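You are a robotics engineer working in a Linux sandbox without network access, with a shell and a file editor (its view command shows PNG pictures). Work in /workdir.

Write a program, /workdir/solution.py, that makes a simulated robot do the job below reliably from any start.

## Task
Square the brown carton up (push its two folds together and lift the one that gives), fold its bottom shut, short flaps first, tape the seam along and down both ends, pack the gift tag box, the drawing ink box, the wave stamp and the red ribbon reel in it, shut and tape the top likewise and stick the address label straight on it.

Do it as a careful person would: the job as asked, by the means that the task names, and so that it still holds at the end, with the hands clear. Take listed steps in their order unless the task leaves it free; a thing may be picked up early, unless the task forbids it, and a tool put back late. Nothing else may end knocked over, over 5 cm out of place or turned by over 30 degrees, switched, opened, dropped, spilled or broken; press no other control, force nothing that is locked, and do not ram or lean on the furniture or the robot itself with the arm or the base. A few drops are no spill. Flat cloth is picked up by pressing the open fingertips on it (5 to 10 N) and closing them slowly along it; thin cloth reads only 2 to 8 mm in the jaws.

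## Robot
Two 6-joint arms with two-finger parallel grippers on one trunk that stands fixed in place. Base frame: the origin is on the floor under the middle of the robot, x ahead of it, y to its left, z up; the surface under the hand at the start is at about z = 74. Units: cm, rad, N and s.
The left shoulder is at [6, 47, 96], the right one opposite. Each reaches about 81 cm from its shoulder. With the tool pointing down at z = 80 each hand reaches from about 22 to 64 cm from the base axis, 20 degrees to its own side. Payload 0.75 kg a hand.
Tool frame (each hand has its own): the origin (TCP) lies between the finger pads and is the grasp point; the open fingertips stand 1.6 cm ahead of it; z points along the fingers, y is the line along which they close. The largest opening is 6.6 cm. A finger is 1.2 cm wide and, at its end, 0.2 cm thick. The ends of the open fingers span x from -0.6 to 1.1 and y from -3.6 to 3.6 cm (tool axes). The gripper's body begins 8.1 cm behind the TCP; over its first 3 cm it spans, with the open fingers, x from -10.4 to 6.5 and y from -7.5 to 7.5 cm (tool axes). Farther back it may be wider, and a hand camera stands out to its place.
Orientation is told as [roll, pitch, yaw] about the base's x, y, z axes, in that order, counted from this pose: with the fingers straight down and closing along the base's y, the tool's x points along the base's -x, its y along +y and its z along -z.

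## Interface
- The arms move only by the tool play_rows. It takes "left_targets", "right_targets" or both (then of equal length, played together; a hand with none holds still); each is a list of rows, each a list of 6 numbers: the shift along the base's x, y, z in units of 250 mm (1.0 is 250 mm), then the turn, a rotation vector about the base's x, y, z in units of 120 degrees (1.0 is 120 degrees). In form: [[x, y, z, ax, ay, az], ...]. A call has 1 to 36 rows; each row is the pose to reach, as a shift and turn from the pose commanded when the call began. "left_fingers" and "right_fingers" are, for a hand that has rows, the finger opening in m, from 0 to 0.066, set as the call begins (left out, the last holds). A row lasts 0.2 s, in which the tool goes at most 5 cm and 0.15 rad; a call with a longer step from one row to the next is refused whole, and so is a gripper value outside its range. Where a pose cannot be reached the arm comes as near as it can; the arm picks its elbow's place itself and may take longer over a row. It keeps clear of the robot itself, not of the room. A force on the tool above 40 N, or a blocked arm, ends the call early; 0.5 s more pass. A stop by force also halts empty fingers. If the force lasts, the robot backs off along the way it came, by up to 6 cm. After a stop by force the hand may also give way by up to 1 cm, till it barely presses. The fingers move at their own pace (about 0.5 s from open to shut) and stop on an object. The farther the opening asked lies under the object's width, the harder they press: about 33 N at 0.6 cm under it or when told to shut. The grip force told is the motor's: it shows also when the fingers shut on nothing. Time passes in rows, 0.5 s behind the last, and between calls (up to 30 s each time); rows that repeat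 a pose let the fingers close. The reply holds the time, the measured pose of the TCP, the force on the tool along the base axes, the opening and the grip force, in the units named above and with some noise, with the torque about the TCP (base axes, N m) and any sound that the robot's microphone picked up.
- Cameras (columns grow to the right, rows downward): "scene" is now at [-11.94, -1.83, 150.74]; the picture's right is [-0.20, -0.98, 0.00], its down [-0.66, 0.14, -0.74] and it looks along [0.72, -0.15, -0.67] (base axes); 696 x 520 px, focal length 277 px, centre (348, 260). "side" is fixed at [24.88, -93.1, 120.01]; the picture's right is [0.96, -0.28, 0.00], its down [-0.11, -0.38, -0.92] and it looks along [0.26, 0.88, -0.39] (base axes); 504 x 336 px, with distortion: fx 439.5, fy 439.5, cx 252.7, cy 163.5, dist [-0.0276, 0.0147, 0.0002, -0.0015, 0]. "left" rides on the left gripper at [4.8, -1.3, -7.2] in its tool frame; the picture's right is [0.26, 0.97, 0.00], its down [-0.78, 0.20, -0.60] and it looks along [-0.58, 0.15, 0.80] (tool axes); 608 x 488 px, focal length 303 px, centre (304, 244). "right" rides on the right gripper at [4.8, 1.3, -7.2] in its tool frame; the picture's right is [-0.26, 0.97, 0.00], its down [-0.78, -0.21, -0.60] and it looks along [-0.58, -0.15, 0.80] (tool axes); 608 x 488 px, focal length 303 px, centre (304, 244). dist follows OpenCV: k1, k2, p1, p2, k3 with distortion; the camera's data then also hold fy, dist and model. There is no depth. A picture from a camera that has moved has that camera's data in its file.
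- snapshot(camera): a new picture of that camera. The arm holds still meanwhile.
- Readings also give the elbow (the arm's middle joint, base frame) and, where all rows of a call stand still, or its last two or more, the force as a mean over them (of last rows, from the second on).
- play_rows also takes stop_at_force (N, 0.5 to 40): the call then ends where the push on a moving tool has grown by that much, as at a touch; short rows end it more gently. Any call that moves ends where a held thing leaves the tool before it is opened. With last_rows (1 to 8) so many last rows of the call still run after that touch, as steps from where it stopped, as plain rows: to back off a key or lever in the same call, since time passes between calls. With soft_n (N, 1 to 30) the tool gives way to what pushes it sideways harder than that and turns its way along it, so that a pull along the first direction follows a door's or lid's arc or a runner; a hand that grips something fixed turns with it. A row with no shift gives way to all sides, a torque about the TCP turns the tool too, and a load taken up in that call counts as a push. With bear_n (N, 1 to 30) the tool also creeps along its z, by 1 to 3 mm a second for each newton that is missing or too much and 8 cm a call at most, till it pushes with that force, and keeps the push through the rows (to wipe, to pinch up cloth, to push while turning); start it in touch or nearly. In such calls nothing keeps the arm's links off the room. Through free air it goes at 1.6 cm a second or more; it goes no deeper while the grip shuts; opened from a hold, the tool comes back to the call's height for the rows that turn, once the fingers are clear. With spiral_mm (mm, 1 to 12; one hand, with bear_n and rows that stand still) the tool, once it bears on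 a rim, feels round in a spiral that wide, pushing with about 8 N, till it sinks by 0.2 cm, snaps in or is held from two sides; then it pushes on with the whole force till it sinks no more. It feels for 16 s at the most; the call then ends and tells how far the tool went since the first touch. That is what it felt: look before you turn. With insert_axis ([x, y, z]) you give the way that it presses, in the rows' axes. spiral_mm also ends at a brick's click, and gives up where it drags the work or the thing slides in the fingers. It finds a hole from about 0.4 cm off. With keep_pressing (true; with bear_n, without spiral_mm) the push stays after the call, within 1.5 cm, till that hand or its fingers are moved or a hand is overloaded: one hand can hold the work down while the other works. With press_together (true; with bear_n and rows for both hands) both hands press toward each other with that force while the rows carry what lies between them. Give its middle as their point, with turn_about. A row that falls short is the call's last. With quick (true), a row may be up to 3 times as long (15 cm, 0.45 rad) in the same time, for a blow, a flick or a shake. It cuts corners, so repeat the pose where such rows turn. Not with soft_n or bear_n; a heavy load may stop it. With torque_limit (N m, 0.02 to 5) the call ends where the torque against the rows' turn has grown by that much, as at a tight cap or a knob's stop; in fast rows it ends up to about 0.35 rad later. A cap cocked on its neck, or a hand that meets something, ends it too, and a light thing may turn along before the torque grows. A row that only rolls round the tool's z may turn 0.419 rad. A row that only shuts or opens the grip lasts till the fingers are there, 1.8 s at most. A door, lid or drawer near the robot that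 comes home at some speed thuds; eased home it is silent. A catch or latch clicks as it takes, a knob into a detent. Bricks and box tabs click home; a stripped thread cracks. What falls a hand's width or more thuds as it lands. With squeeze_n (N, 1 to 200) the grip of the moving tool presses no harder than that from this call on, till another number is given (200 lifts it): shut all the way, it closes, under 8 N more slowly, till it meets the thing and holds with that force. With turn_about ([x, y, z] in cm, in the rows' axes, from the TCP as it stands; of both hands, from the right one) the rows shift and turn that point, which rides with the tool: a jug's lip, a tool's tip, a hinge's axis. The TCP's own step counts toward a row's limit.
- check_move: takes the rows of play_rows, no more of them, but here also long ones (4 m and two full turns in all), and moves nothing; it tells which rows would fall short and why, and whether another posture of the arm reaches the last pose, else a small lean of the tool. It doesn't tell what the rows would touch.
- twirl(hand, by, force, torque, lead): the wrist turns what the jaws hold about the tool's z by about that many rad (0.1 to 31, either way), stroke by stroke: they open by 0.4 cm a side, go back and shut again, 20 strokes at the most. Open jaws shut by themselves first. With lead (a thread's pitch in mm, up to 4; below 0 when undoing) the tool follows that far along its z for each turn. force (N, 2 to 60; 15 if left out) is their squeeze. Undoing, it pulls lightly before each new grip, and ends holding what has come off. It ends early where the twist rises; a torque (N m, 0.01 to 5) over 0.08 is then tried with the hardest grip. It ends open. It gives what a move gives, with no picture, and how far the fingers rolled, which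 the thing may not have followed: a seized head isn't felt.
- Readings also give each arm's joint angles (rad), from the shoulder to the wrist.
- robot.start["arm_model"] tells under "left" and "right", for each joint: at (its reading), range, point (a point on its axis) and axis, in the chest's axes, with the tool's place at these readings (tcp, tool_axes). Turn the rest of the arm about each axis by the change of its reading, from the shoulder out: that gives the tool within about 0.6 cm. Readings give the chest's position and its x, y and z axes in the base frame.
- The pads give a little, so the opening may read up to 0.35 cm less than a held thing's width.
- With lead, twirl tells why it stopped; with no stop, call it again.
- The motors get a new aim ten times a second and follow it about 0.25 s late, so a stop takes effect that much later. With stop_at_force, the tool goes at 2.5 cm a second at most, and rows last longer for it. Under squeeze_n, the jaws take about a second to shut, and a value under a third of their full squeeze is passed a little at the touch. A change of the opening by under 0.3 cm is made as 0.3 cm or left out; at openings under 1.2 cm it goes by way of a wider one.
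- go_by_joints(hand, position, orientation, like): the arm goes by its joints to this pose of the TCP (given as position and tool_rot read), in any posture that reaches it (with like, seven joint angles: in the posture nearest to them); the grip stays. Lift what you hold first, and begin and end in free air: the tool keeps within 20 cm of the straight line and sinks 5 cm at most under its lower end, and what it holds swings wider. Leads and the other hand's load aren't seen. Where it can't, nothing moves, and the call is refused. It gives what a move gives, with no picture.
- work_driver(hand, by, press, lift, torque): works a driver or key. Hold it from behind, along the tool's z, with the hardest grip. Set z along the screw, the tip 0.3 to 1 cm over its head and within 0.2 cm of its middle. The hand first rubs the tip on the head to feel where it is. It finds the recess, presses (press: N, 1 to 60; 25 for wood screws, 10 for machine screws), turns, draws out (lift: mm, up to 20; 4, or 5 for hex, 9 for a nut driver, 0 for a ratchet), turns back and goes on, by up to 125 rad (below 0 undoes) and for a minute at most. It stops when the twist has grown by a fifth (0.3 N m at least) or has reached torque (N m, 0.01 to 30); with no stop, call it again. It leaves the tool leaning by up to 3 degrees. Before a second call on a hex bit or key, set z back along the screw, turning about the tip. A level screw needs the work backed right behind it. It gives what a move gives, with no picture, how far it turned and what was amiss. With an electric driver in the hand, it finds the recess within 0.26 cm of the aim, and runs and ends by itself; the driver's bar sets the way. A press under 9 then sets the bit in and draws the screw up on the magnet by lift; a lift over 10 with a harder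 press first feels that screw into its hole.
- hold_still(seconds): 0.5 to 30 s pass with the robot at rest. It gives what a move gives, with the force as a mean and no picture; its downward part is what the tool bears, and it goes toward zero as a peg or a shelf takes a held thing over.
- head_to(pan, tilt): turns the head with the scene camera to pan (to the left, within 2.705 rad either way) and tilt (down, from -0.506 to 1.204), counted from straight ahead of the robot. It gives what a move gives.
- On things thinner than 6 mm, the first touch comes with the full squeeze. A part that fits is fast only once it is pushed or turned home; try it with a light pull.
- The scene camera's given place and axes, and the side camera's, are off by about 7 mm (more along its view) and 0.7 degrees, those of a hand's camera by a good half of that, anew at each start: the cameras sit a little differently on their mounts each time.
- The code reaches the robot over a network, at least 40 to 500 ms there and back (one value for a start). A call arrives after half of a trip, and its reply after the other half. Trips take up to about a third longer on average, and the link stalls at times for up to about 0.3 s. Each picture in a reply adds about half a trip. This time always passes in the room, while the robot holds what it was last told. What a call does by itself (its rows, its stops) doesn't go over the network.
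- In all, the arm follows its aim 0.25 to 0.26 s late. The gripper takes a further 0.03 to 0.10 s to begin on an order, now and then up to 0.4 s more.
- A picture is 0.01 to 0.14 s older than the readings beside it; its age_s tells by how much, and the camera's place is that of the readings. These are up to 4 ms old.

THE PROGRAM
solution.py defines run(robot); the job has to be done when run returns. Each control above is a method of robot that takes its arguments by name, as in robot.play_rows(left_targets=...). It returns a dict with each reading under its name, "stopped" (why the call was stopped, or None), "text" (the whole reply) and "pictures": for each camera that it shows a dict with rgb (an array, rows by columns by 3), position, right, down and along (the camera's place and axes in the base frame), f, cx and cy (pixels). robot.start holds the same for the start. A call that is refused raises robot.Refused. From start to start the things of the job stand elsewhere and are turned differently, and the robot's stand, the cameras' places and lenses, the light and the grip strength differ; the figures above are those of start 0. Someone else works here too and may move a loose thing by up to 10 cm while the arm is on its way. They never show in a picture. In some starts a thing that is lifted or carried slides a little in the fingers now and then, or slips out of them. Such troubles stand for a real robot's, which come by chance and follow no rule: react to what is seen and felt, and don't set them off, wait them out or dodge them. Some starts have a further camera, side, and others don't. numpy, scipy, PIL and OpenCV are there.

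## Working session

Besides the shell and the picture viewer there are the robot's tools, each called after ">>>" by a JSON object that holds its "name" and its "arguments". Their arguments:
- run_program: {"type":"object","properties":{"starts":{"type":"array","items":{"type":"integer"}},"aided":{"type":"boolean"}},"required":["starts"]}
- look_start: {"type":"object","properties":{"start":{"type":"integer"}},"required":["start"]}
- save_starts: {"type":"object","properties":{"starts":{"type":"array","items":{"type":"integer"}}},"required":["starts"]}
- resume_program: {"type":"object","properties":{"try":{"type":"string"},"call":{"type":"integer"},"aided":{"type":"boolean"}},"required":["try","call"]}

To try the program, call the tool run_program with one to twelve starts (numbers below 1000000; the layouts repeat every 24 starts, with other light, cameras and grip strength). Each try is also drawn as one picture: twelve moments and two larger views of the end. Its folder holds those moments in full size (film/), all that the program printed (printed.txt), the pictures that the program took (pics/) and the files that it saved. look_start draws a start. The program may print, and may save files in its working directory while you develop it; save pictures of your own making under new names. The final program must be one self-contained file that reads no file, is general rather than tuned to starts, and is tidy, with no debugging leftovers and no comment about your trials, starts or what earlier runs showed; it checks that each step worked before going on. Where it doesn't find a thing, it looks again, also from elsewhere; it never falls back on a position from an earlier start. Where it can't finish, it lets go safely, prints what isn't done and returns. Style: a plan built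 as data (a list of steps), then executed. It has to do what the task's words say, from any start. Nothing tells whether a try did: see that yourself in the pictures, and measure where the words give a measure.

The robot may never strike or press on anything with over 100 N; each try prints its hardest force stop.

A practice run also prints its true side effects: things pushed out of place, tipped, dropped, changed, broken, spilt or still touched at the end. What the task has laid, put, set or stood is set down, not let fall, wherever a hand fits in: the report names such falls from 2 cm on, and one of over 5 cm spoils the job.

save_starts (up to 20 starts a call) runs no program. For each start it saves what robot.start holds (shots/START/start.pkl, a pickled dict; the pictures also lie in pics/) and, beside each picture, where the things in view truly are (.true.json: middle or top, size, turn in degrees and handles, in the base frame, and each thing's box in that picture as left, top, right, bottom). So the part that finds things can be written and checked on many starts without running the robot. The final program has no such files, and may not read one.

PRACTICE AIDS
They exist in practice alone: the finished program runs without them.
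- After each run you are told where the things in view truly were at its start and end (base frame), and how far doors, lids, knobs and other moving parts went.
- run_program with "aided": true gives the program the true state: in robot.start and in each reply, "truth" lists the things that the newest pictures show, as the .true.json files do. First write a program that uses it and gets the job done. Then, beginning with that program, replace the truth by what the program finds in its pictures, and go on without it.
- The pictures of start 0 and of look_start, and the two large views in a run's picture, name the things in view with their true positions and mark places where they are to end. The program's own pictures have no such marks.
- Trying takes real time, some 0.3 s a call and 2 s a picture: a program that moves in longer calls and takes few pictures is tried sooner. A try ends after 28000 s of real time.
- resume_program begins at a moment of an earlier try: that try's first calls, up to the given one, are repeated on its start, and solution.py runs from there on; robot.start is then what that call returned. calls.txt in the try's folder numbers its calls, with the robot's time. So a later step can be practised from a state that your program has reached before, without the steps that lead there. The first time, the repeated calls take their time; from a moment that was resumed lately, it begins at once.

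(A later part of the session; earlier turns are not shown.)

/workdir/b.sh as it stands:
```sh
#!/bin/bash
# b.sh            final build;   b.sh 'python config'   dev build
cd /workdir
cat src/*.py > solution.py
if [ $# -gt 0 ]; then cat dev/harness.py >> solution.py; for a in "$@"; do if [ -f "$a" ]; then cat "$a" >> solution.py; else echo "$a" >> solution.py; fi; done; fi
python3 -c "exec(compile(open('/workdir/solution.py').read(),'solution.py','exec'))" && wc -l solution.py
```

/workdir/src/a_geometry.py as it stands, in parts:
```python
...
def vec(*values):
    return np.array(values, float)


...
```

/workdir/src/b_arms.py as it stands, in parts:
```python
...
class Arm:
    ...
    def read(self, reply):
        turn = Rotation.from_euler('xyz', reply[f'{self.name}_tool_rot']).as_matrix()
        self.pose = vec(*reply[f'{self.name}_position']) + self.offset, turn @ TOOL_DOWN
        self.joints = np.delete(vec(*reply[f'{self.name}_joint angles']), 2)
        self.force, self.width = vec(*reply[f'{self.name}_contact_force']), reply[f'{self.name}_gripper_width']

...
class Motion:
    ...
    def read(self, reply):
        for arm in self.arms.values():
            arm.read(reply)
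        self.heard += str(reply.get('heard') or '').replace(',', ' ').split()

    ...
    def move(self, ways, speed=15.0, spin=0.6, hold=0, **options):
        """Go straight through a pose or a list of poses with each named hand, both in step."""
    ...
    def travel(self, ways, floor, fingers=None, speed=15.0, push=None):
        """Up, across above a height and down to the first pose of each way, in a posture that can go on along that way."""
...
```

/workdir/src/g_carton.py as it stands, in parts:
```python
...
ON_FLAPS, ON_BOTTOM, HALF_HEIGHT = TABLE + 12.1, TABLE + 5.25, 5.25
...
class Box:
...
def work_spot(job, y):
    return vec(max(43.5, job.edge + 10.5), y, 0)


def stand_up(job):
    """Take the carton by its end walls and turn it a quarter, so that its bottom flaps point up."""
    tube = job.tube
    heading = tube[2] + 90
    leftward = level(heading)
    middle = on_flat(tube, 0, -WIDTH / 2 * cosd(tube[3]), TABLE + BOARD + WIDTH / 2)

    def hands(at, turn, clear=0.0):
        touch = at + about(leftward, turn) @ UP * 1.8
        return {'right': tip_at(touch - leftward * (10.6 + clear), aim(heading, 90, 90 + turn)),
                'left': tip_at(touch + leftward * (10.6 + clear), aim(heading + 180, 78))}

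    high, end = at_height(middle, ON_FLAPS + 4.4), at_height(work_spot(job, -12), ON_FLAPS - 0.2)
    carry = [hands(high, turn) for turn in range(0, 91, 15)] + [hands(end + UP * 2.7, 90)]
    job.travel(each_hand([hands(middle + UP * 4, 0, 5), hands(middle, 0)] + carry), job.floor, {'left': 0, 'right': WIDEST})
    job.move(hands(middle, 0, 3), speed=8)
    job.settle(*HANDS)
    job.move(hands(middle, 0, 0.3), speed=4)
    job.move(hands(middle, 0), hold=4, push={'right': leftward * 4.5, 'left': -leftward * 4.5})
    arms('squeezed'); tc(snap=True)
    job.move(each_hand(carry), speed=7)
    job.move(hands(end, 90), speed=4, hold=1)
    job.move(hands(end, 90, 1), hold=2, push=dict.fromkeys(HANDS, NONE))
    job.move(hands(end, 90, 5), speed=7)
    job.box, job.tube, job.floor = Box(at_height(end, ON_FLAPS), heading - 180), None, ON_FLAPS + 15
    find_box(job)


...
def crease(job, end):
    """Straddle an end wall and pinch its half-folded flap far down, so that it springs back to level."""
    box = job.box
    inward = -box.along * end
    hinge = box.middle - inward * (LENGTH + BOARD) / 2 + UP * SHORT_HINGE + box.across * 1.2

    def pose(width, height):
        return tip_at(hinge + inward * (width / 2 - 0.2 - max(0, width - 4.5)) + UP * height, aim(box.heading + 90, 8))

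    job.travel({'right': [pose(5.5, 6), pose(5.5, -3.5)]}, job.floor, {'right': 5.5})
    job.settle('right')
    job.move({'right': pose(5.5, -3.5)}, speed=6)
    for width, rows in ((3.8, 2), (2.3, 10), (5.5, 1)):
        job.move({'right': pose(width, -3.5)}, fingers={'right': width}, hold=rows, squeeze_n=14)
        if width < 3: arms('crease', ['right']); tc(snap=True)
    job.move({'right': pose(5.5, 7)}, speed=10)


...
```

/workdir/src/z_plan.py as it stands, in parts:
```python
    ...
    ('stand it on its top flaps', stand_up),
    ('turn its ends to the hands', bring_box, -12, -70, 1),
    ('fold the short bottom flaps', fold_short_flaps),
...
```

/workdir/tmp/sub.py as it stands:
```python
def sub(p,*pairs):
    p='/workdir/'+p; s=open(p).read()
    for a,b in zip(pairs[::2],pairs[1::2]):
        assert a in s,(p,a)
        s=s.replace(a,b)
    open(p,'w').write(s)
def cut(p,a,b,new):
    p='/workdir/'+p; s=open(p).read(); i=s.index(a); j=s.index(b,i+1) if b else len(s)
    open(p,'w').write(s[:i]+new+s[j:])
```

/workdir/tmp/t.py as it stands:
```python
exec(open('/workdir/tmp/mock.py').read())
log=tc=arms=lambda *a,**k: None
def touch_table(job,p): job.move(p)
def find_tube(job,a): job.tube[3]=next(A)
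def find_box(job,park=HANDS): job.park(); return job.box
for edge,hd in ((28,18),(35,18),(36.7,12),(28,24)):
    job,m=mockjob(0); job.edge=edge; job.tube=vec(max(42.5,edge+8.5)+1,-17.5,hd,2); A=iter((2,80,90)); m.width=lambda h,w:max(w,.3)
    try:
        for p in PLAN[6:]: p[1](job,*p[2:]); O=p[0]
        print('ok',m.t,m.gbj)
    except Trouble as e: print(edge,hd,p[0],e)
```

```bash
cd /workdir; cat dev/old/rig0.py; echo ------; cat dev/old/e1.py
```

```text
import glob, json
HANDS = ('left', 'right')
np.set_printoptions(precision=2, suppress=True, linewidth=170)
def r2(v, n=1): return [round(float(x), n) for x in v]
FRIC = V(1.5, 10, 7, 3, 3, 4) / 1000
KQ = V(86, 270, 225, 35, 75, 20)
def sag(h, q, J):
    p, R, e, w = fk(h, q, True); d = Rz(SG[h] * q[0])[:, 0]
    a, b, c = np.dot(e - SH[h], d) / 30, np.dot(w - e, d) / 30, np.dot(p - w, d) / 20
    return V(0, 12 * a + 11 * b + 3 * c, 6 * b + 3 * c, -J[2, 3] * 0.55, -J[2, 4] * 0.25, 0) / 1000
class Rig:
    def __init__(s, robot):
        s.robot = robot; s.log = []; s.mem = {}; s.bias={h:np.zeros(3) for h in HANDS}; s.used={h:np.zeros(3) for h in HANDS}
        s.r = robot.start
        s.read(robot.start)
        s.cmd = {h: (s.p[h].copy(), s.R[h].copy()) for h in HANDS}
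        s.des = dict(s.cmd); s.lag = {h: np.zeros(6) for h in HANDS}; s.push = {h: np.zeros(3) for h in HANDS}
        if robot.start['t'] > 0:
            for f in sorted(glob.glob('/workdir/runs/*/states.pkl'), reverse=True):
                try: L = pickle.load(open(f, 'rb'))
                except Exception: continue
                hit = [e for e in L if -2.5 < e['t'] - s.t < 0.06 and all(np.linalg.norm(e['p'][h] - s.p[h]) < 0.15 for h in HANDS)]
                if hit:
                    s.cmd = hit[-1]['cmd']; s.des = hit[-1]['des']; s.lag = hit[-1]['lag']; s.push = hit[-1]['push']; s.mem = hit[-1]['mem']; s.bias=hit[-1].get('bias',s.bias); s.used={h:b.copy() for h,b in s.bias.items()}; print('resumed from', f, s.t); break
            else: print('NO STATE')
    def read(s, r):
        s.t = r['t']; s.r = r
        s.p = {h: V(*r[h + '_position']) for h in HANDS}
        s.R = {h: rpy2R(r[h + '_tool_rot']) for h in HANDS}
        s.q = {h: q6of(r[h + '_joint angles']) for h in HANDS}
        s.F = {h: V(*r[h + '_contact_force']) for h in HANDS}
        s.T = {h: V(*r[h + '_torque']) for h in HANDS}
        s.w = {h: r[h + '_gripper_width'] for h in HANDS}
    def note(s, tag=''):
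        s.log.append(pickle.loads(pickle.dumps(dict(t=s.t, tag=tag, p=s.p, R=s.R, q=s.q, F=s.F, T=s.T, w=s.w, cmd=s.cmd, des=s.des, lag=s.lag, push=s.push, mem=s.mem, bias=s.bias, stopped=s.r['stopped']))))
        pickle.dump(s.log, open('states.pkl', 'wb'))
    def say(s, tag='', hs=HANDS):
        print(f'[{s.t}] {tag}', *[f"{h[0].upper()} p{r2(s.p[h])} d{r2(s.p[h] - s.des[h][0])} F{r2(s.F[h], 0)} w{s.w[h]}" for h in hs])
    def aim_for(s, h, L, f0, f1):
        out = []; q0 = ik(h, s.des[h][0] + s.used[h], s.des[h][1], near=s.q[h], m=-0.2)
        if q0 is None: q0 = s.q[h]
        s.used[h] = s.bias[h].copy()
        lag = s.lag[h]
        for i, (p, R) in enumerate(L):
            q = ik(h, p + s.bias[h], R, near=q0, m=-0.2)
            if q is None or margin(q) < 0 and margin(q) < margin(q0) - 1e-6: raise RuntimeError(f'unreachable {h} {r2(p)} {q}')
            if np.abs(q - q0).max() > 0.6: raise RuntimeError(f'jump {h} {q0} {q}')
            lag = np.clip(lag + (q - q0) / 0.012, -1, 1); q0 = q
            f = f0 + (f1 - f0) * min(1, (i + 1) / min(len(L), 4))
            J = jac(h, q)
            out.append((fk(h, q + FRIC * lag - sag(h, q, J) + J[:3].T @ f / 100 / KQ), lag))
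        return out
    def rows(s, P, fingers=None, push=None, **kw):
        n = max(len(v) for v in P.values())
        C = {h: s.aim_for(h, L + [L[-1]] * (n - len(L)), s.push[h], V(*(push or {}).get(h, s.push[h]))) for h, L in P.items()}
        for h in P:
            s.push[h] = V(*(push or {}).get(h, s.push[h]))
            P[h] = P[h] + [P[h][-1]] * (n - len(P[h]))
        i = 0
        while i < n:
            prev = {h: C[h][i - 1][0] if i else s.cmd[h] for h in P}
            if any(np.linalg.norm(C[h][i][0][0] - prev[h][0]) > 4.95 or np.linalg.norm(logR(C[h][i][0][1] @ prev[h][1].T)) > 0.148 for h in P):
                for h in P:
                    (p, R), lag = C[h][i]
                    C[h].insert(i, (((p + prev[h][0]) / 2, rv(logR(R @ prev[h][1].T) / 2) @ prev[h][1]), lag)); P[h].insert(i, P[h][i])
                n += 1
            else: i += 1
        for i in range(0, n, 36):
            a = dict(kw)
            for h in P:
                p0, Q0 = s.cmd[h]
                a[h + '_targets'] = [[float(x) for x in (*((p - p0) / 25), *(logR(R @ Q0.T) / (2 * math.pi / 3)))] for (p, R), _ in C[h][i:i + 36]]
                if fingers and h in fingers: a[h + '_fingers'] = fingers[h] / 100
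            r = s.robot.play_rows(**a)
            s.read(r)
            odd = {k: v for k, v in r.items() if k not in s.robot.start and k not in ('truth', 'pictures') and 'allow a turn' not in k and 'stop' not in k and 'mean force' not in k}
            if odd: print('  !', str(odd)[:400])
            if any('out of reach' in k for k in odd): raise RuntimeError('fell short')
            k = min(n, i + 36) - 1
            for h in P:
                s.cmd[h], s.lag[h] = C[h][k]; s.des[h] = P[h][k]
                if r['stopped'] or any(k in kw for k in ('bear_n', 'soft_n')) or any(h + ' hand out of reach' in k for k in r):
                    s.cmd[h] = s.des[h] = (s.p[h].copy(), s.R[h].copy()); s.push[h] = np.zeros(3); s.bias[h] = np.zeros(3); s.used[h] = np.zeros(3)
            s.note('rows')
            if r['stopped']:
                print('  stopped:', r['stopped'][:90]); return False
        return True
    def move(s, v=15.0, w=0.6, fingers=None, hold=0, kw=None, push=None, **way):
        way = {h: ([x] if isinstance(x, tuple) else x) for h, x in way.items()}
        P = {h: [] for h in way}; cur = {h: s.des[h] for h in way}
        for k in range(max(len(x) for x in way.values())):
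            tg = {}
            for h, x in way.items():
                p, R = x[min(k, len(x) - 1)]
                tg[h] = (cur[h][0] if p is None else np.asarray(p, float), cur[h][1] if R is None else R)
            n = max(1, *[math.ceil(max(np.linalg.norm(tg[h][0] - cur[h][0]) / (v * .2), np.linalg.norm(logR(tg[h][1] @ cur[h][1].T)) / (w * .2)) - 1e-6) for h in way])
            for h in way:
                d = logR(tg[h][1] @ cur[h][1].T)
                P[h] += [(cur[h][0] + (tg[h][0] - cur[h][0]) * i / n, rv(d * i / n) @ cur[h][1]) for i in range(1, n + 1)]
            cur = tg
        for h in way: P[h] += [P[h][-1]] * hold
        return s.rows(P, fingers, push, **(kw or {}))
    def settle(s, *hs, tol=0.25):
        for i in range(2):
            bad = [h for h in hs if np.linalg.norm(s.des[h][0] - s.p[h]) > tol]
            if not bad: return
            for h in bad: s.bias[h] = s.bias[h] + 0.8 * np.clip(s.des[h][0] - s.p[h], -1.5, 1.5)
            s.rows({h: [s.des[h]] * 2 for h in bad})
    def shift(s, h, d, **kw): return s.move(**{h: (s.des[h][0] + V(*d), None)}, **kw)
    def grip(s, h, wd, n=4, **kw): return s.rows({h: [s.des[h]] * n}, {h: wd}, **kw)
    def jmove(s, fingers=None, **tg):
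        P = {}
        for h, (p, R, *near) in tg.items():
            p = np.asarray(p, float)
            q0 = ik(h, *s.des[h], near=s.q[h], m=-0.1)
            if q0 is None: q0 = s.q[h]
            S = [q for q in ik_all(h, p, R) if margin(q) > 0.02]
            if not S: raise RuntimeError(f'no ik {h} {p}')
            q1 = min(S, key=lambda q: np.abs(q - near[0])[3:].sum()) if near else min(S, key=lambda q: abs(q[3]) + (q[4] < 0) * 1.2)
            if q0[4] * q1[4] < 0 or min(abs(q0[4]), abs(q1[4])) < 0.12:
                gbj(s, h, p, R, q1); P[h] = [(p, R)]; continue
            n = 2
            while True:
                L = [fk(h, q0 + (q1 - q0) * i / n) for i in range(n + 1)]
                L[0] = s.des[h]
                if all(np.linalg.norm(a[0] - b[0]) < 4.5 and np.linalg.norm(logR(a[1] @ b[1].T)) < 0.14 for a, b in zip(L, L[1:])) and np.abs(q1 - q0).max() / n < 0.2 or n > 100: break
                n += 1
            P[h] = L[1:]
        return s.rows(P, fingers)
    def snap(s, cam):
        r = s.robot.snapshot(camera=cam)
        s.truth = {t['name']: t for t in r.get('truth', [])}
        return r['pictures'][cam]
    def tell(s, tag='', cams=('side',), names=()):
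        th = {}
        for c in cams:
            s.snap(c); th.update(s.truth)
        s.truth = th
        s.say(tag)
        o = []
        for n, t in sorted(th.items()):
            if 'now' in t: o.append(''.join(x[0] for x in n.split()[2:]) + f"={t['now']:.0f}")
            elif n == 'brown carton' or any(k in n for k in names): o.append(f"{n} {t.get('centre')} y{t['yaw']} t{t.get('tilt')}")
        print('     ', ' '.join(o))
def aim(az, tilt, roll=0.0):
    """tool leaning by tilt (deg) from straight down toward heading az; roll about tool z"""
    return Rz(math.radians(az)) @ Ry(math.pi - math.radians(tilt)) @ Rz(math.radians(roll))
def tip(p, R): return (np.asarray(p, float) - R[:, 2] * 1.6, R)
def gbj(g, h, p, R, near=None):
    q = ik(h, np.asarray(p, float), R, near=near)
    r = g.robot.go_by_joints(hand=h, position=list(map(float, p)), orientation=list(map(float, R2rpy(R))), like=q7of(q))
    g.read(r); g.cmd[h] = (np.asarray(p, float), R); g.des[h] = (g.p[h].copy(), g.R[h].copy()); g.push[h] = np.zeros(3); g.note('gbj')
def home(g):
    for h in HANDS: gbj(g, h, g.p[h] + V(0, 0, 1), g.R[h], near=g.q[h])
def creep(g, h, z):
    """come down from above until the read height is z"""
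    for i in range(8):
        e = g.p[h][2] - z
        if e < 0.04: return
        g.shift(h, (0, 0, -max(0.06, e * 0.8)), v=2)
def best(h, p, Rs):
    sc = [(margin(q) if (q := ik(h, np.asarray(p, float), R)) is not None else -9) for R in Rs]
    return Rs[int(np.argmax(sc))]
Z=V(0,0,1)
def gunpose(g, cams=('scene',)):
    for c in cams:
        g.snap(c)
        if 'blue tape gun' in g.truth: break
    else: return None
    t=g.truth['blue tape gun']; H=V(*t['handles'][0]); d=V(*t['centre'])-H
    from scipy.optimize import least_squares
    def res(x):
        G=rv(x); yaw=math.degrees(math.atan2(G[1,0],G[0,0]))
        return [*(G@V(9.37,1.8,0)-d)*5, math.degrees(math.acos(np.clip(G[2,2],-1,1)))-t['tilt'], ((yaw-t['yaw']+180)%360-180)*math.hypot(G[0,0],G[1,0])*.5]
    S=min((least_squares(res,Rot.random(random_state=i).as_rotvec()) for i in range(12)),key=lambda r:r.cost)
    if 'M' in g.mem and t['tilt']>3: S=least_squares(res,logR(g.R['right']@g.mem['M'].T))
    return H,rv(S.x)
def inhand(g,tag='',cams=('scene','side','right')):
    r=gunpose(g,cams)
    if r is None: print(tag,'gun unseen'); return
    H,G=r; M=g.R['right'].T@G
    print(tag,'tcp in gun',r2(G.T@(g.p['right']-H)),'beta',round(math.degrees(math.atan2(-M[2,2],M[2,0]))),'skew',r2(np.degrees([M[1,0],M[1,2]]),0),'X',r2(G[:,0],2),'F',r2(g.F['right']),'T',r2(g.T['right'],2),'w',g.w['right'])
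    return H,G
def wall(g):
    g.snap('scene'); t=g.truth
    a=[t[k]['now'] for k in ('brown carton left wall','brown carton right wall') if k in t]+[180-t[k]['now'] for k in ('brown carton back wall',) if k in t]
    return a[0], [(t[k]['centre'],t[k]['yaw'],t[k].get('tilt')) for k in ('brown carton',) if k in t]
ROLLER=V(23.5,-3.2,0)
def gunframe(az,lean):
    """roller axis level, travel toward heading az, handle leading by lean (deg) from upright"""
    s=V(math.cos(math.radians(az)),math.sin(math.radians(az)),0); l=math.radians(lean)
    X=-Z*math.cos(l)-s*math.sin(l); Y=-s*math.cos(l)+Z*math.sin(l)
    return np.column_stack([X,Y,np.cross(X,Y)])
def hold_gun(g,H,G):
    g.mem['M']=G.T@g.R['right']; g.mem['tcp']=G.T@(g.p['right']-H)
def gunat(g,r,G):
    return (r+G@(g.mem['tcp']-ROLLER), G@g.mem['M'])
def take_gun(g):
    H,G=gunpose(g,('right','scene','side')) or (V(51.3,-63.5,76.9)-Rz(rd(22.5))@V(9.37,1.8,0),Rz(rd(22.5))); az=math.degrees(math.atan2(G[1,0],G[0,0]))
    R=aim(az,42,180); p=H+G[:,0]*4.5-Z*.5
    g.jmove(right=(p-R[:,2]*7+Z*3,R),fingers={'right':5}); g.move(right=[(p-R[:,2]*4,R),(p,R)],v=6,hold=1)
    g.mem['gunhome']=(p,R)
    g.grip('right',0); g.shift('right',(0,0,22),v=8,push={'right':Z*5}); hold_gun(g,*inhand(g,'lifted'))
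def hd(az): return V(math.cos(math.radians(az)),math.sin(math.radians(az)),0)
def carton(g,cams=('scene',),say=None):
    """true frame: x along the length (left wall to right wall), z bottom to top, y toward the front wall"""
    from scipy.optimize import least_squares
    T={}
    for c in cams: g.snap(c); T.update(g.truth)
    T={k[13:]:v for k,v in T.items() if k.startswith('brown carton')}
    a=[T[k]['now'] for k in ('left wall','right wall') if k in T]+[180-T[k]['now'] for k in ('back wall',) if k in T]
    th=math.radians(a[0]) if a else math.pi/2
    e=V(math.cos(th),-math.sin(th),0); n=V(math.sin(th),math.cos(th),0)
    mid={'front':-7*e+V(0,.175,0),'back':7*e-V(0,.175,0),'left':V(-10,0,0)-.175*n,'right':V(10,0,0)+.175*n}
    P=[]
    for k,t in T.items():
        w=k.split()
        if k=='': P.append((mid['front'],t['centre']))
        elif k.endswith('wall'): P.append((mid[w[0]],t['centre']))
        elif k.endswith('flap'): P.append((mid[w[0]]+Z*(5.07 if w[0] in('front','back') else 4.68)*(1 if w[1]=='top' else -1),t['pivot']))
    A=np.array([p[0] for p in P]); B=np.array([p[1] for p in P],float)
    K=Rot.align_vectors(B-B.mean(0),A-A.mean(0))[0].as_matrix(); c=B.mean(0)-K@A.mean(0)
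    fl={''.join(x[0] for x in k.split()[:2]):round(t['now']) for k,t in sorted(T.items()) if k.endswith('flap')}
    if say is not None: print(f'[{g.t}]',say,'c',r2(c),'ex',r2(K[:,0],2),'ez',r2(K[:,2],2),'th',round(math.degrees(th)),str(fl).replace("'",""),'res',round(float(np.abs(A@K.T+c-B).max()),2))
    return c,K,math.degrees(th)
def rd(a): return math.radians(a)
def azof(v): return math.degrees(math.atan2(v[1],v[0]))
def turn(g,c,u,half,ang,z1,up=1.8,zt=90.5,f=5,lh=0,roll=90,to=None,lt=58):
    """u: level unit vector from right hand to left hand; turn by ang about u"""
    az=azof(u); RL=aim(az+180+lh,lt,0)
    def RH(x,a,o=0): return tip(x+rv(u*rd(a))@(Z*up)-u*(half+o),aim(az,90,roll+a))
    def LH(x,a,o=0): return tip(x+rv(u*rd(a))@(Z*up)+u*(half+o),RL)
    transit(g,right=RH(c+Z*4,0,5),left=LH(c+Z*4,0,5),fingers={'left':0,'right':6.5})
    g.move(right=[RH(c,0,3),RH(c,0,.0)],left=[LH(c,0,3),LH(c,0,.6)],v=5); carton(g,say='touch')
    g.move(right=RH(c,0),left=LH(c,0),push={'right':u*f,'left':-u*f},hold=5); carton(g,say='squeezed'); g.say(); g.snap('side')
    def both(cs,As,**kw): g.move(right=[RH(x,a) for x,a in zip(cs,As)],left=[LH(x,a) for x,a in zip(cs,As)],**kw)
    top=V(c[0],c[1],zt); both([top],[0],v=6); carton(g,say='lifted')
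    n=int(abs(ang)//15); As=[ang*(i+1)/n for i in range(n)]
    both([top]*(n//2),As[:n//2]); carton(g,say='half'); g.snap('side')
    both([top]*(n-n//2),As[n//2:]); carton(g,say='turned'); g.snap('side')
    e=V(c[0],c[1],z1-.2) if to is None else V(*to,z1-.2)
    both([V(e[0],e[1],z1+2.5),e],[ang,ang],v=5); carton(g,say='down'); g.say()
    g.move(right=RH(e,ang,1),left=LH(e,ang,1),push={'right':0*Z,'left':0*Z},hold=2)
    g.move(right=RH(e,ang,5),left=LH(e,ang,5),v=6)
BODY=np.array([[0,3.6,1.6],[0,-3.6,1.6]]+[[x,y,z] for x in (-2.2,2.2) for y in (-8,8) for z in (-6.3,-9.5)]+[[6.5,y,-7] for y in (-3,3)]+[[-10.4,y,z] for y in (-2.5,2.5) for z in (-10,-13.5)]+[[x,y,-20] for x in (-3,3) for y in (-3,3)],float)
GUNPTS=np.array([[x,y,z] for x,y in ((-6,0),(12.6,7.8),(17.9,2.5),(24.7,-3.2),(23.5,-4.4),(23,1)) for z in (-2.8,2.8)],float)
def lowest(g,h,p,R):
    P=BODY
    if h=='right' and g.mem.get('gun'): P=np.vstack([P,(GUNPTS-g.mem['tcp'])@g.mem['M']])
    return p[2]+(P@R[2]).min()
def raised(g,h,p,R,zs): return (V(p[0],p[1],p[2]+max(0,zs-lowest(g,h,p,R))),R)
def pick_q(h,p,R,q0):
    S=[q for q in ik_all(h,p,R) if margin(q)>0.02]
    if not S: raise RuntimeError(f'no ik {h} {r2(p)}')
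    return min(S,key=lambda q: abs(q[3])+(q[4]<0)*1.2)
def jline(h,q0,q1):
    n=2
    while True:
        L=[fk(h,q0+(q1-q0)*i/n) for i in range(n+1)]
        if all(np.linalg.norm(a[0]-b[0])<4.2 and np.linalg.norm(logR(a[1]@b[1].T))<0.135 for a,b in zip(L,L[1:])) and np.abs(q1-q0).max()/n<0.2 or n>100: return L[1:]
        n+=1
def transit(g,zs=101,fingers=None,v=15,**tg):
    """up, across above zs, and down to each target"""
    up={h:raised(g,h,*g.des[h],zs) for h in tg}
    for h in tg: g.bias[h]=np.zeros(3)
    if any(up[h][0][2]>g.des[h][0][2]+.1 for h in tg): g.move(**up,v=20)
    P={}
    for h,(p,R,*near) in tg.items():
        p=np.asarray(p,float); q0=ik(h,*g.des[h],near=g.q[h],m=-.1)
        hp=raised(g,h,p,R,zs)[0]
        qe=ik(h,p,R,near=near[0]) if near else pick_q(h,p,R,q0)
        q1=qe
        for i in range(1,9): q1=ik(h,p+(hp-p)*i/8,R,near=q1,m=-.1)
        if q0[4]*q1[4]<0 or min(abs(q0[4]),abs(q1[4]))<.12:
            g.move(**{h:raised(g,h,*g.des[h],zs+10)},v=20)
            hp2=raised(g,h,p,R,zs+8)[0]
            gbj(g,h,hp2,R,ik(h,hp2,R,near=q1)); P[h]=[(hp2,R)]; continue
        L=jline(h,q0,q1)
        P[h]=[raised(g,h,a,b,zs) for a,b in L]
    g.rows(P,fingers)
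    return g.move(**{h:(np.asarray(t[0],float),t[1]) for h,t in tg.items()},v=v)
def flaps(g,tag,end='bottom'):
    g.snap('scene'); T=g.truth
    print(f'[{g.t}]',tag,' '.join(k.split()[2][0]+str(round(t['now'])) for k,t in sorted(T.items()) if k.endswith(end+' flap')),'L',r2(g.F['left'],0),'R',r2(g.F['right'],0))
def arc(H,n,R,a,r=4.5,o=.4):
    a=rd(a); return tip(H+r*(math.sin(a)*n+math.cos(a)*Z)+o*(-math.cos(a)*n+math.sin(a)*Z),R)
def swing(g,c,K,side,to,daz,top=12.07,h='right',tilt=0):
    """pinch the upright long flap on side (+1 front, -1 back), carry the carton to 'to', turned by daz"""
    off=K[:,1]*7.175*side+Z*(top-1.6)
    cands=[aim(azof(K[:,0])+k,tilt) for k in (0,180)]
    def sc(R0):
        q=None;m=9
        for s in np.linspace(0,1,6):
            q=ik(h,c+(V(*to,c[2])-c)*s+Rz(rd(daz*s))@off,Rz(rd(daz*s))@R0,near=q)
            if q is None: return -9
            m=min(m,margin(q),3.0-abs(q[5]))
        return m
    R0=max(cands,key=sc)
    transit(g,**{h:(c+off+Z*4,R0)},fingers={h:4}); g.move(**{h:(c+off,R0)},v=8); g.grip(h,0,n=3)
    g.move(**{h:[(c+(V(*to,c[2])-c)*s+Rz(rd(daz*s))@off,Rz(rd(daz*s))@R0) for s in np.linspace(0,1,7)[1:]]},v=8,w=.5,hold=1)
    g.grip(h,3,n=2); g.shift(h,(0,0,5))
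def peg(g,c,K,sg,hz=4.68):
    n=-K[:,0]*sg; H=c-n*10.17+Z*hz
    R=aim(azof(K[:,0])+90,8)
    at=lambda w,z: tip(H+n*(w/2-.2-max(0,w-4.5))+Z*z+hd(azof(K[:,0])+90)*1.2,R)
    transit(g,zs=H[2]+9,right=at(5.5,6),fingers={'right':5.5})
    g.move(right=at(5.5,-3.5),v=6)
    for w in (3.5,1.8): g.move(right=at(w,-3.5),fingers={'right':w},hold=2)
    g.move(right=at(w,-3.5),hold=10)
    g.move(right=at(5.5,-3.5),fingers={'right':5.5},hold=1)
    g.move(right=at(5.5,6),v=10)
def pairfold(g,c,d,half,hz,r=5.3,dw=15,F=5,lh=0):
    """d: level unit vector from the right hand to the left"""
    n={'right':d,'left':-d}; H={h:c-n[h]*half+Z*hz for h in n}
    R={h:aim(azof(n[h])+lh*(h=='left'),52) for h in n}
    def at(As,**k): return {h:[arc(H[h],n[h],R[h],a,**k) for a in As] for h in n}
    transit(g,zs=c[2]+hz+9,**{h:arc(H[h],n[h],R[h],0,5,3) for h in n},fingers={'right':6.6,'left':0 if lh else 6.6})
    g.settle(*n); g.say('ready')
    def f(a): return {h:F*(n[h]*math.cos(rd(a))-Z*math.sin(rd(a))) for h in n}
    g.move(**at([0],r=r),v=6)
    for a in (15,30,45,60,75,92):
        g.move(**at([a],r=r),v=4,push=f(a),hold=1)
        if a<90:
            for i in range(3):
                e={h:g.des[h][0]-g.p[h] for h in n}
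                if max(e[h]@n[h] for h in n)<.5: break
                for h in n: g.bias[h]=g.bias[h]+e[h]*.9
                g.rows({h:[g.des[h]]*2 for h in n})
        pass
        for h in n: g.bias[h]=g.bias[h]*(1 if a<45 else .75 if a<60 else .5 if a<75 else 0)
    g.move(**at([92],r=r),hold=dw); flaps(g,'folded'); g.say()
    g.move(**at([70,45],r=r,o=1.5),v=8,push={h:0*Z for h in n}); flaps(g,'let go')
def roller(g,cams=('scene','side')):
    r=gunpose(g,cams)
    if r is None: return None
    H,G=r; return H+G@ROLLER
def flip(g,c,K,to,az1,sgn=-1,up=2.0,f=4,zt=91):
    az0=azof(-K[:,1]); half=7.35
    def poses(x,az,a,o=0,lh=0):
        u=hd(az); P=x+rv(u*rd(sgn*a))@(-Z*up); roll=180+sgn*a
        R=aim(az,90,roll)@Ry(rd(12*math.cos(rd(a))*-1))
        return dict(right=tip(P-u*(half+o),R),left=tip(P+u*(half+o),aim(az+180+lh,78,0)))
    def go(L,**k): g.move(**{h:[p[h] for p in L] for h in HANDS},**k)
    def sq(az,k=1): return {'right':hd(az)*f*k,'left':-hd(az)*f*k}
    p=poses(c+Z*5,az0,0,5,25); p['right']=(*p['right'],V(0,0,0,2.3,1.1,.3))
    transit(g,zs=93,**p,fingers={'left':0,'right':6.5})
    go([poses(c,az0,0,3,25)],v=8); g.settle(*HANDS); go([poses(c,az0,0,0,25)],v=4); carton(g,say='touch')
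    go([poses(c,az0,0,0,25)],push=sq(az0),hold=3); carton(g,say='squeezed')
    e=V(*to,c[2])
    for i in (1,2,3):
        az=az0+(az1-az0)*i/3; go([poses(c+(e-c)*i/3,az,0,0,25-25*i/3)],push=sq(az),v=6)
    carton(g,say='yawed'); g.say()
    top=V(*to,zt); go([poses(top,az1,0)],v=6); carton(g,say='lifted')
    for k in range(3):
        go([poses(top,az1,a+60*k) for a in (15,30,45,60)]); carton(g,say='turn'); g.snap('side')
    go([poses(V(*to,82),az1,180)],v=8); carton(g,say='over'); go([poses(V(*to,79.1),az1,180)],v=4); carton(g,say='down'); g.say(); g.snap('side')
    go([poses(V(*to,79.3),az1,180,1)],push=sq(az1,0),hold=2); go([poses(V(*to,82),az1,180,4),poses(V(*to,92),az1,180,5)],v=8)
ITEM={'gift tag box':(9,5.2,3),'drawing ink box':(4.2,4.2,5.5),'wave stamp':(6.4,4,2.7),'red ribbon reel':(5.2,5.2,2.4)}
def item(g,n,cams=('scene','side','right','left')):
    for c in cams:
        g.snap(c)
        if n in g.truth: t=g.truth[n]; return V(*t['centre']),t['yaw'],t.get('tilt')
def grasp_at(n,c,az,tilt,depth):
    return tip(c+Z*(ITEM[n][2]/2-depth),aim(az,tilt))
def heads(n,yaw): return [yaw+k for k in range(0,360,{'red ribbon reel':15,'drawing ink box':90}.get(n,180))]
def pick(g,h,n,tilt=22,depth=1.3,want=None):
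    c,yaw,_=item(g,n); rad=azof(c-SH[h]) if want is None else want
    az=min(heads(n,yaw),key=lambda a:abs(wrap(rd(a-rad))))
    p,R=grasp_at(n,c,az,tilt,depth)
    transit(g,zs=93,**{h:(p+Z*5,R)},fingers={h:6.6}); g.settle(h); g.move(**{h:(p,R)},v=6); g.settle(h); g.grip(h,0,kw=None) if 0 else g.rows({h:[g.des[h]]*6},{h:0},squeeze_n=15)
    g.shift(h,(0,0,3),v=6); c2,y2,t2=item(g,n,(h,'scene')); print(n,h,'held',r2(c2-c),round(y2-yaw),t2,'w',g.w[h])
    return az
def place(g,h,n,xy,az,tilt=22,depth=1.3,zs=84):
    p,R=grasp_at(n,V(*xy,74+ITEM[n][2]/2),az,tilt,depth)
    transit(g,zs=zs,**{h:(p+Z*3,R)}); g.settle(h); g.move(**{h:(p,R)},v=5,hold=1); g.grip(h,6.6,n=3); g.shift(h,(0,0,5)); print('  put',item(g,n,(h,'scene')))
def pack(g,n,a,b,rho,dz=0,tilt=22,depth=1.3):
    c,K,th=carton(g); e=K[:,0]*np.sign(K[0,0]); d=np.cross(Z,e)*np.sign(b)
    R=rv(np.cross(-Z,e)*rd(rho))@aim(azof(d),tilt)
    z=91.8-(12.4*math.cos(rd(rho))-2.1*abs(math.sin(rd(rho))))+dz
    p=V(c[0],c[1],z)+e*a+d*abs(b)
    transit(g,zs=97,right=(V(p[0],p[1],98),R)); g.settle('right'); g.move(right=(p,R),v=8,hold=2); g.say('in',('right',)); print('   before',item(g,n,('right','scene')))
    g.grip('right',min(6.6,g.w['right']+1.2),n=3); print('   after',item(g,n,('right','scene'))); g.move(right=(V(p[0],p[1],98),R)); carton(g,say='')
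def spread(g,c,d,F=3):
    n={'right':-d,'left':d}; R={h:aim(azof(-n[h])+(8 if h=='left' else 0),40) for h in n}
    at=lambda b,z: {h:tip(c+n[h]*b+Z*z,R[h]) for h in n}
    transit(g,zs=c[2]+14,**at(4.5,16),fingers={'left':5,'right':5}); g.settle(*n)
    for b,z in ((4.5,11),(5,9.5),(6.5,8.3),(8,7.6),(9,7.0)):
        g.move(**at(b,z),v=5,push={h:n[h]*F-Z*2 for h in n},hold=1); carton(g,say=f'{b} {z}')
    g.say(); g.snap('side')
    g.move(**at(8,16),push={h:0*Z for h in n}); carton(g,say='spread')
------
def lab(g,tag,cams=('side',)):
    T={}
    for c in cams:
        g.snap(c); T.update(g.truth)
    print(f'[{g.t}]',tag,*[(v['centre'],v['yaw'],v['tilt'],v['foot_top_z']) for k,v in T.items() if 'address' in k],'L',r2(g.p['left']),r2(g.F['left'],0),'R',r2(g.p['right']),r2(g.F['right'],0))
def run(robot):
    g=Rig(robot)
    c,K,th=carton(g,say='')
    g.move(left=(g.des['left'][0]+V(0,12,12),None),push={'left':0*Z},v=8)
    p,R=g.mem['gunhome']; g.mem['gun']=1
    transit(g,zs=96,right=(p+Z*6,R)); g.move(right=(p+Z*.8,R),v=5,push={'right':0*Z}); g.grip('right',5); g.mem['gun']=0; g.move(right=(p-R[:,2]*8+Z*2,R))
    transit(g,zs=96,right=(V(38,-35,104),aim(20,10)))
    L=V(64.1,14.3,81.5); az=5; e=hd(az)
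    R=aim(az,70,-90); p=L-e*5.9+Z*.2
    gbj(g,'left',p-e*10+Z*16,R,V(0,0,0,0,-1,0)); g.move(left=(p-e*6+Z*1,R),fingers={'left':3}); g.settle('left')
    g.move(left=(p,R),v=5); g.settle('left')
    g.grip('left',0)
    g.move(left=[(p-e*3,R),(p-e*7+Z,R),(p-e*11+Z*6,R),(p-e*11+Z*20,R)],v=6); lab(g,'up')
    e=K[:,0]*np.sign(K[0,0]); d=np.cross(Z,e); az=azof(e); top=c+Z*5.25
    R=aim(az,70,-90); t=top+d*2.5-e*4.3
    at=lambda z,s=0: tip(t+Z*z+e*s,R)
    g.move(left=at(10,1.5)); g.settle('left'); lab(g,'over',('side','scene'))
    for z,s in ((6,1.5),(4.5,1),(3,.5),(1.5,.1),(.6,0)):
        g.move(left=at(z,s),v=4,hold=1); lab(g,f'z{z}')
    Rr=aim(azof(d)-20,40); q=top+d*2.5+e*2
    transit(g,zs=95,right=tip(q+Z*3,Rr),fingers={'right':0}); g.settle('right'); g.move(right=tip(q,Rr),v=4,push={'right':-Z*6},hold=3); lab(g,'pressed',('side','scene','right'))
    g.grip('left',1.2); lab(g,'open'); 
    g.move(left=at(1,-2),v=3); lab(g,'out2'); g.move(left=at(1.5,-6),v=4); lab(g,'out6',('side','scene','right'))
    g.move(right=tip(q-e*7,Rr),v=4); lab(g,'wiped',('side','right'))
    g.move(right=tip(q-e*7+Z*8,Rr),push={'right':0*Z}); lab(g,'end',('side','scene','right'))
```

```bash
cd /workdir; sed -n '/^def run/,$p' runs/051_start3/solution.py; echo ------; sed -n '/^def run/,$p' runs/044_start3/solution.py; ls runs | tail -30
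```

```text
def run(robot):
    g=Rig(robot)
    c,K,th=carton(g,say='start')
    s=-K[:,0]; az=azof(s); d=-K[:,1]; far=c-s*10.35+Z*5.25; near=far+s*20.7
    off=np.zeros(3); W=Z*4.4
    def go(r,lean,f=None,**k): g.move(right=gunat(g,r+off,gunframe(az,lean)),push=None if f is None else {'right':W+f},**k)
    def st(tag,o=far,k=.8):
        H,G=gunpose(g,('scene','side')); r=H+G@ROLLER-o; print(g.t,tag,'rol',r2([r@s,r@d,r[2]]),'lean',round(math.degrees(math.atan2(-G[:,0]@s,-G[2,0]))),'F',r2([g.F['right']@s,g.F['right']@d,g.F['right'][2]],0)); off[:]-=d*(r@d)*k; return r
    go(far-s*3-Z*5,0,v=8); g.settle('right'); r=st('before')
    go(far-s*1.2-Z*5,0,s*10,v=3,hold=3); st('touch')
    go(far-s*1.2-Z*2.5,5,v=3); st('up1')
    go(far-s*1.2+Z*.3,10,v=3); st('up2')
    go(far-s*.85+Z*1.2,15,s*6,v=3); st('corner'); go(far+Z*1.2,20,s*3-Z*6,v=3); st('corner2')
    go(far+Z*1.2+s*5,25,s*2-Z*7,v=3); st('top'); carton(g,say='')
    g.move(left=(g.des['left'][0]+Z*3,None),push={'left':0*Z},v=8); flaps(g,'left up')
    R=aim(azof(-d)+25,55); P=c+Z*5.25+d*5.6
    g.move(left=tip(P+Z*3,R),fingers={'left':0}); g.settle('left'); g.move(left=tip(P,R),push={'left':-Z*10},v=4)
    go(far+Z*1.2+s*12,35,v=4); st('mid',near)
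    go(near+Z*1.2-s*3,45,v=4); st('mid2',near)
    go(near+Z*1.2,48,v=4); st('edge',near)
    go(near+Z*.85+s*1.2,50,s*1-Z*4,v=3); st('c1',near); go(near+s*1.4-Z*.3,52,-Z*1,v=3); st('c2',near)
    go(near+s*1.2-Z*.5,55,-s*9,v=3); st('c3',near); g.snap('side')
    go(near+s*1.2-Z*2.5,58,v=3); st('down1',near); g.snap('side')
    go(near+s*1.2-Z*6,58,v=3); st('down2',near); carton(g,say=''); g.snap('side')
    for l in (48,42,36,30): go(near+s*1.2-Z*6,l,v=3,w=.3); st(f'lean {l}',near)
    go(near+s*6-Z*5,30,0*Z,v=5); g.shift('right',(0,0,12)); g.snap('side')
------
def run(robot):
    g=Rig(robot)
    c,K,th=carton(g,say='start')
    pairfold(g,c,-K[:,1],7.175,5.07,lh=25)
    c,K,th=carton(g,say='long')
    g.move(right=(g.des['right'][0]+V(0,-10,10),None))
    R=aim(azof(K[:,0])-28,45); P=c-K[:,0]*4+Z*5.25
    transit(g,left=tip(P+Z*7,R),fingers={'left':6.6}); g.settle('left')
    g.move(left=tip(P,R),v=4,push={'left':-Z*8},hold=2); flaps(g,'held')
    g.jmove(right=(V(40,-58,96),aim(0,20)))
    take_gun(g); g.mem['gun']=True; g.note(); g.snap('right')
    c,K,th=carton(g,say='gun')
    s=-K[:,0]; az=azof(s); far=c-s*10.35+Z*5.25; d=-K[:,1]
    transit(g,zs=82,right=gunat(g,far-s*3-Z*5-d*16,gunframe(az,4)),v=10); hold_gun(g,*inhand(g,'up',('scene','side'))); g.note()
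    g.snap('right'); g.snap('side')
039_start3
040_start3
041_start3
042_start3
043_start3
044_start3
045_start3
046_start3
047_start3
048_start3
049_start3
050_start3
051_start3
052_start3
053_start3
054_start3
055_start3
056_start3
057_start3
058_start3
059_start3
060_start3
061_start3
062_start3
063_start3
064_start0
064_start6
065_start1
065_start10
065_start16
```

```bash
cd /workdir; python3 - <<'E'
exec(open('tmp/sub.py').read())
sub('src/g_carton.py',"return vec(max(43.5, job.edge + 10.5), y, 0)","return vec(np.clip(job.edge + 9.5, 43.5, 44.5), y, 0)",
"job.travel({'right': [pose(5.5, 6), pose(5.5, -3.5)]}","job.travel({'right': [pose(5.5, 5), pose(5.5, -3.5)]}",
"job.move({'right': pose(5.5, 7)}, speed=10)","job.move({'right': pose(5.5, 5)}, speed=10)",
"work_spot(job, -12), ON_FLAPS - 0.2","work_spot(job, -13), ON_FLAPS - 0.2")
sub('src/z_plan.py',"bring_box, -12, -70","bring_box, -14.5, -70")
E
python3 tmp/t.py
```

```text
ok 199.50000000000006 4
ok 199.50000000000006 4
ok 215.2000000000001 4
ok 207.10000000000002 6
```

```bash
cd /workdir; ./b.sh ''
```

```text
1576 solution.py
```

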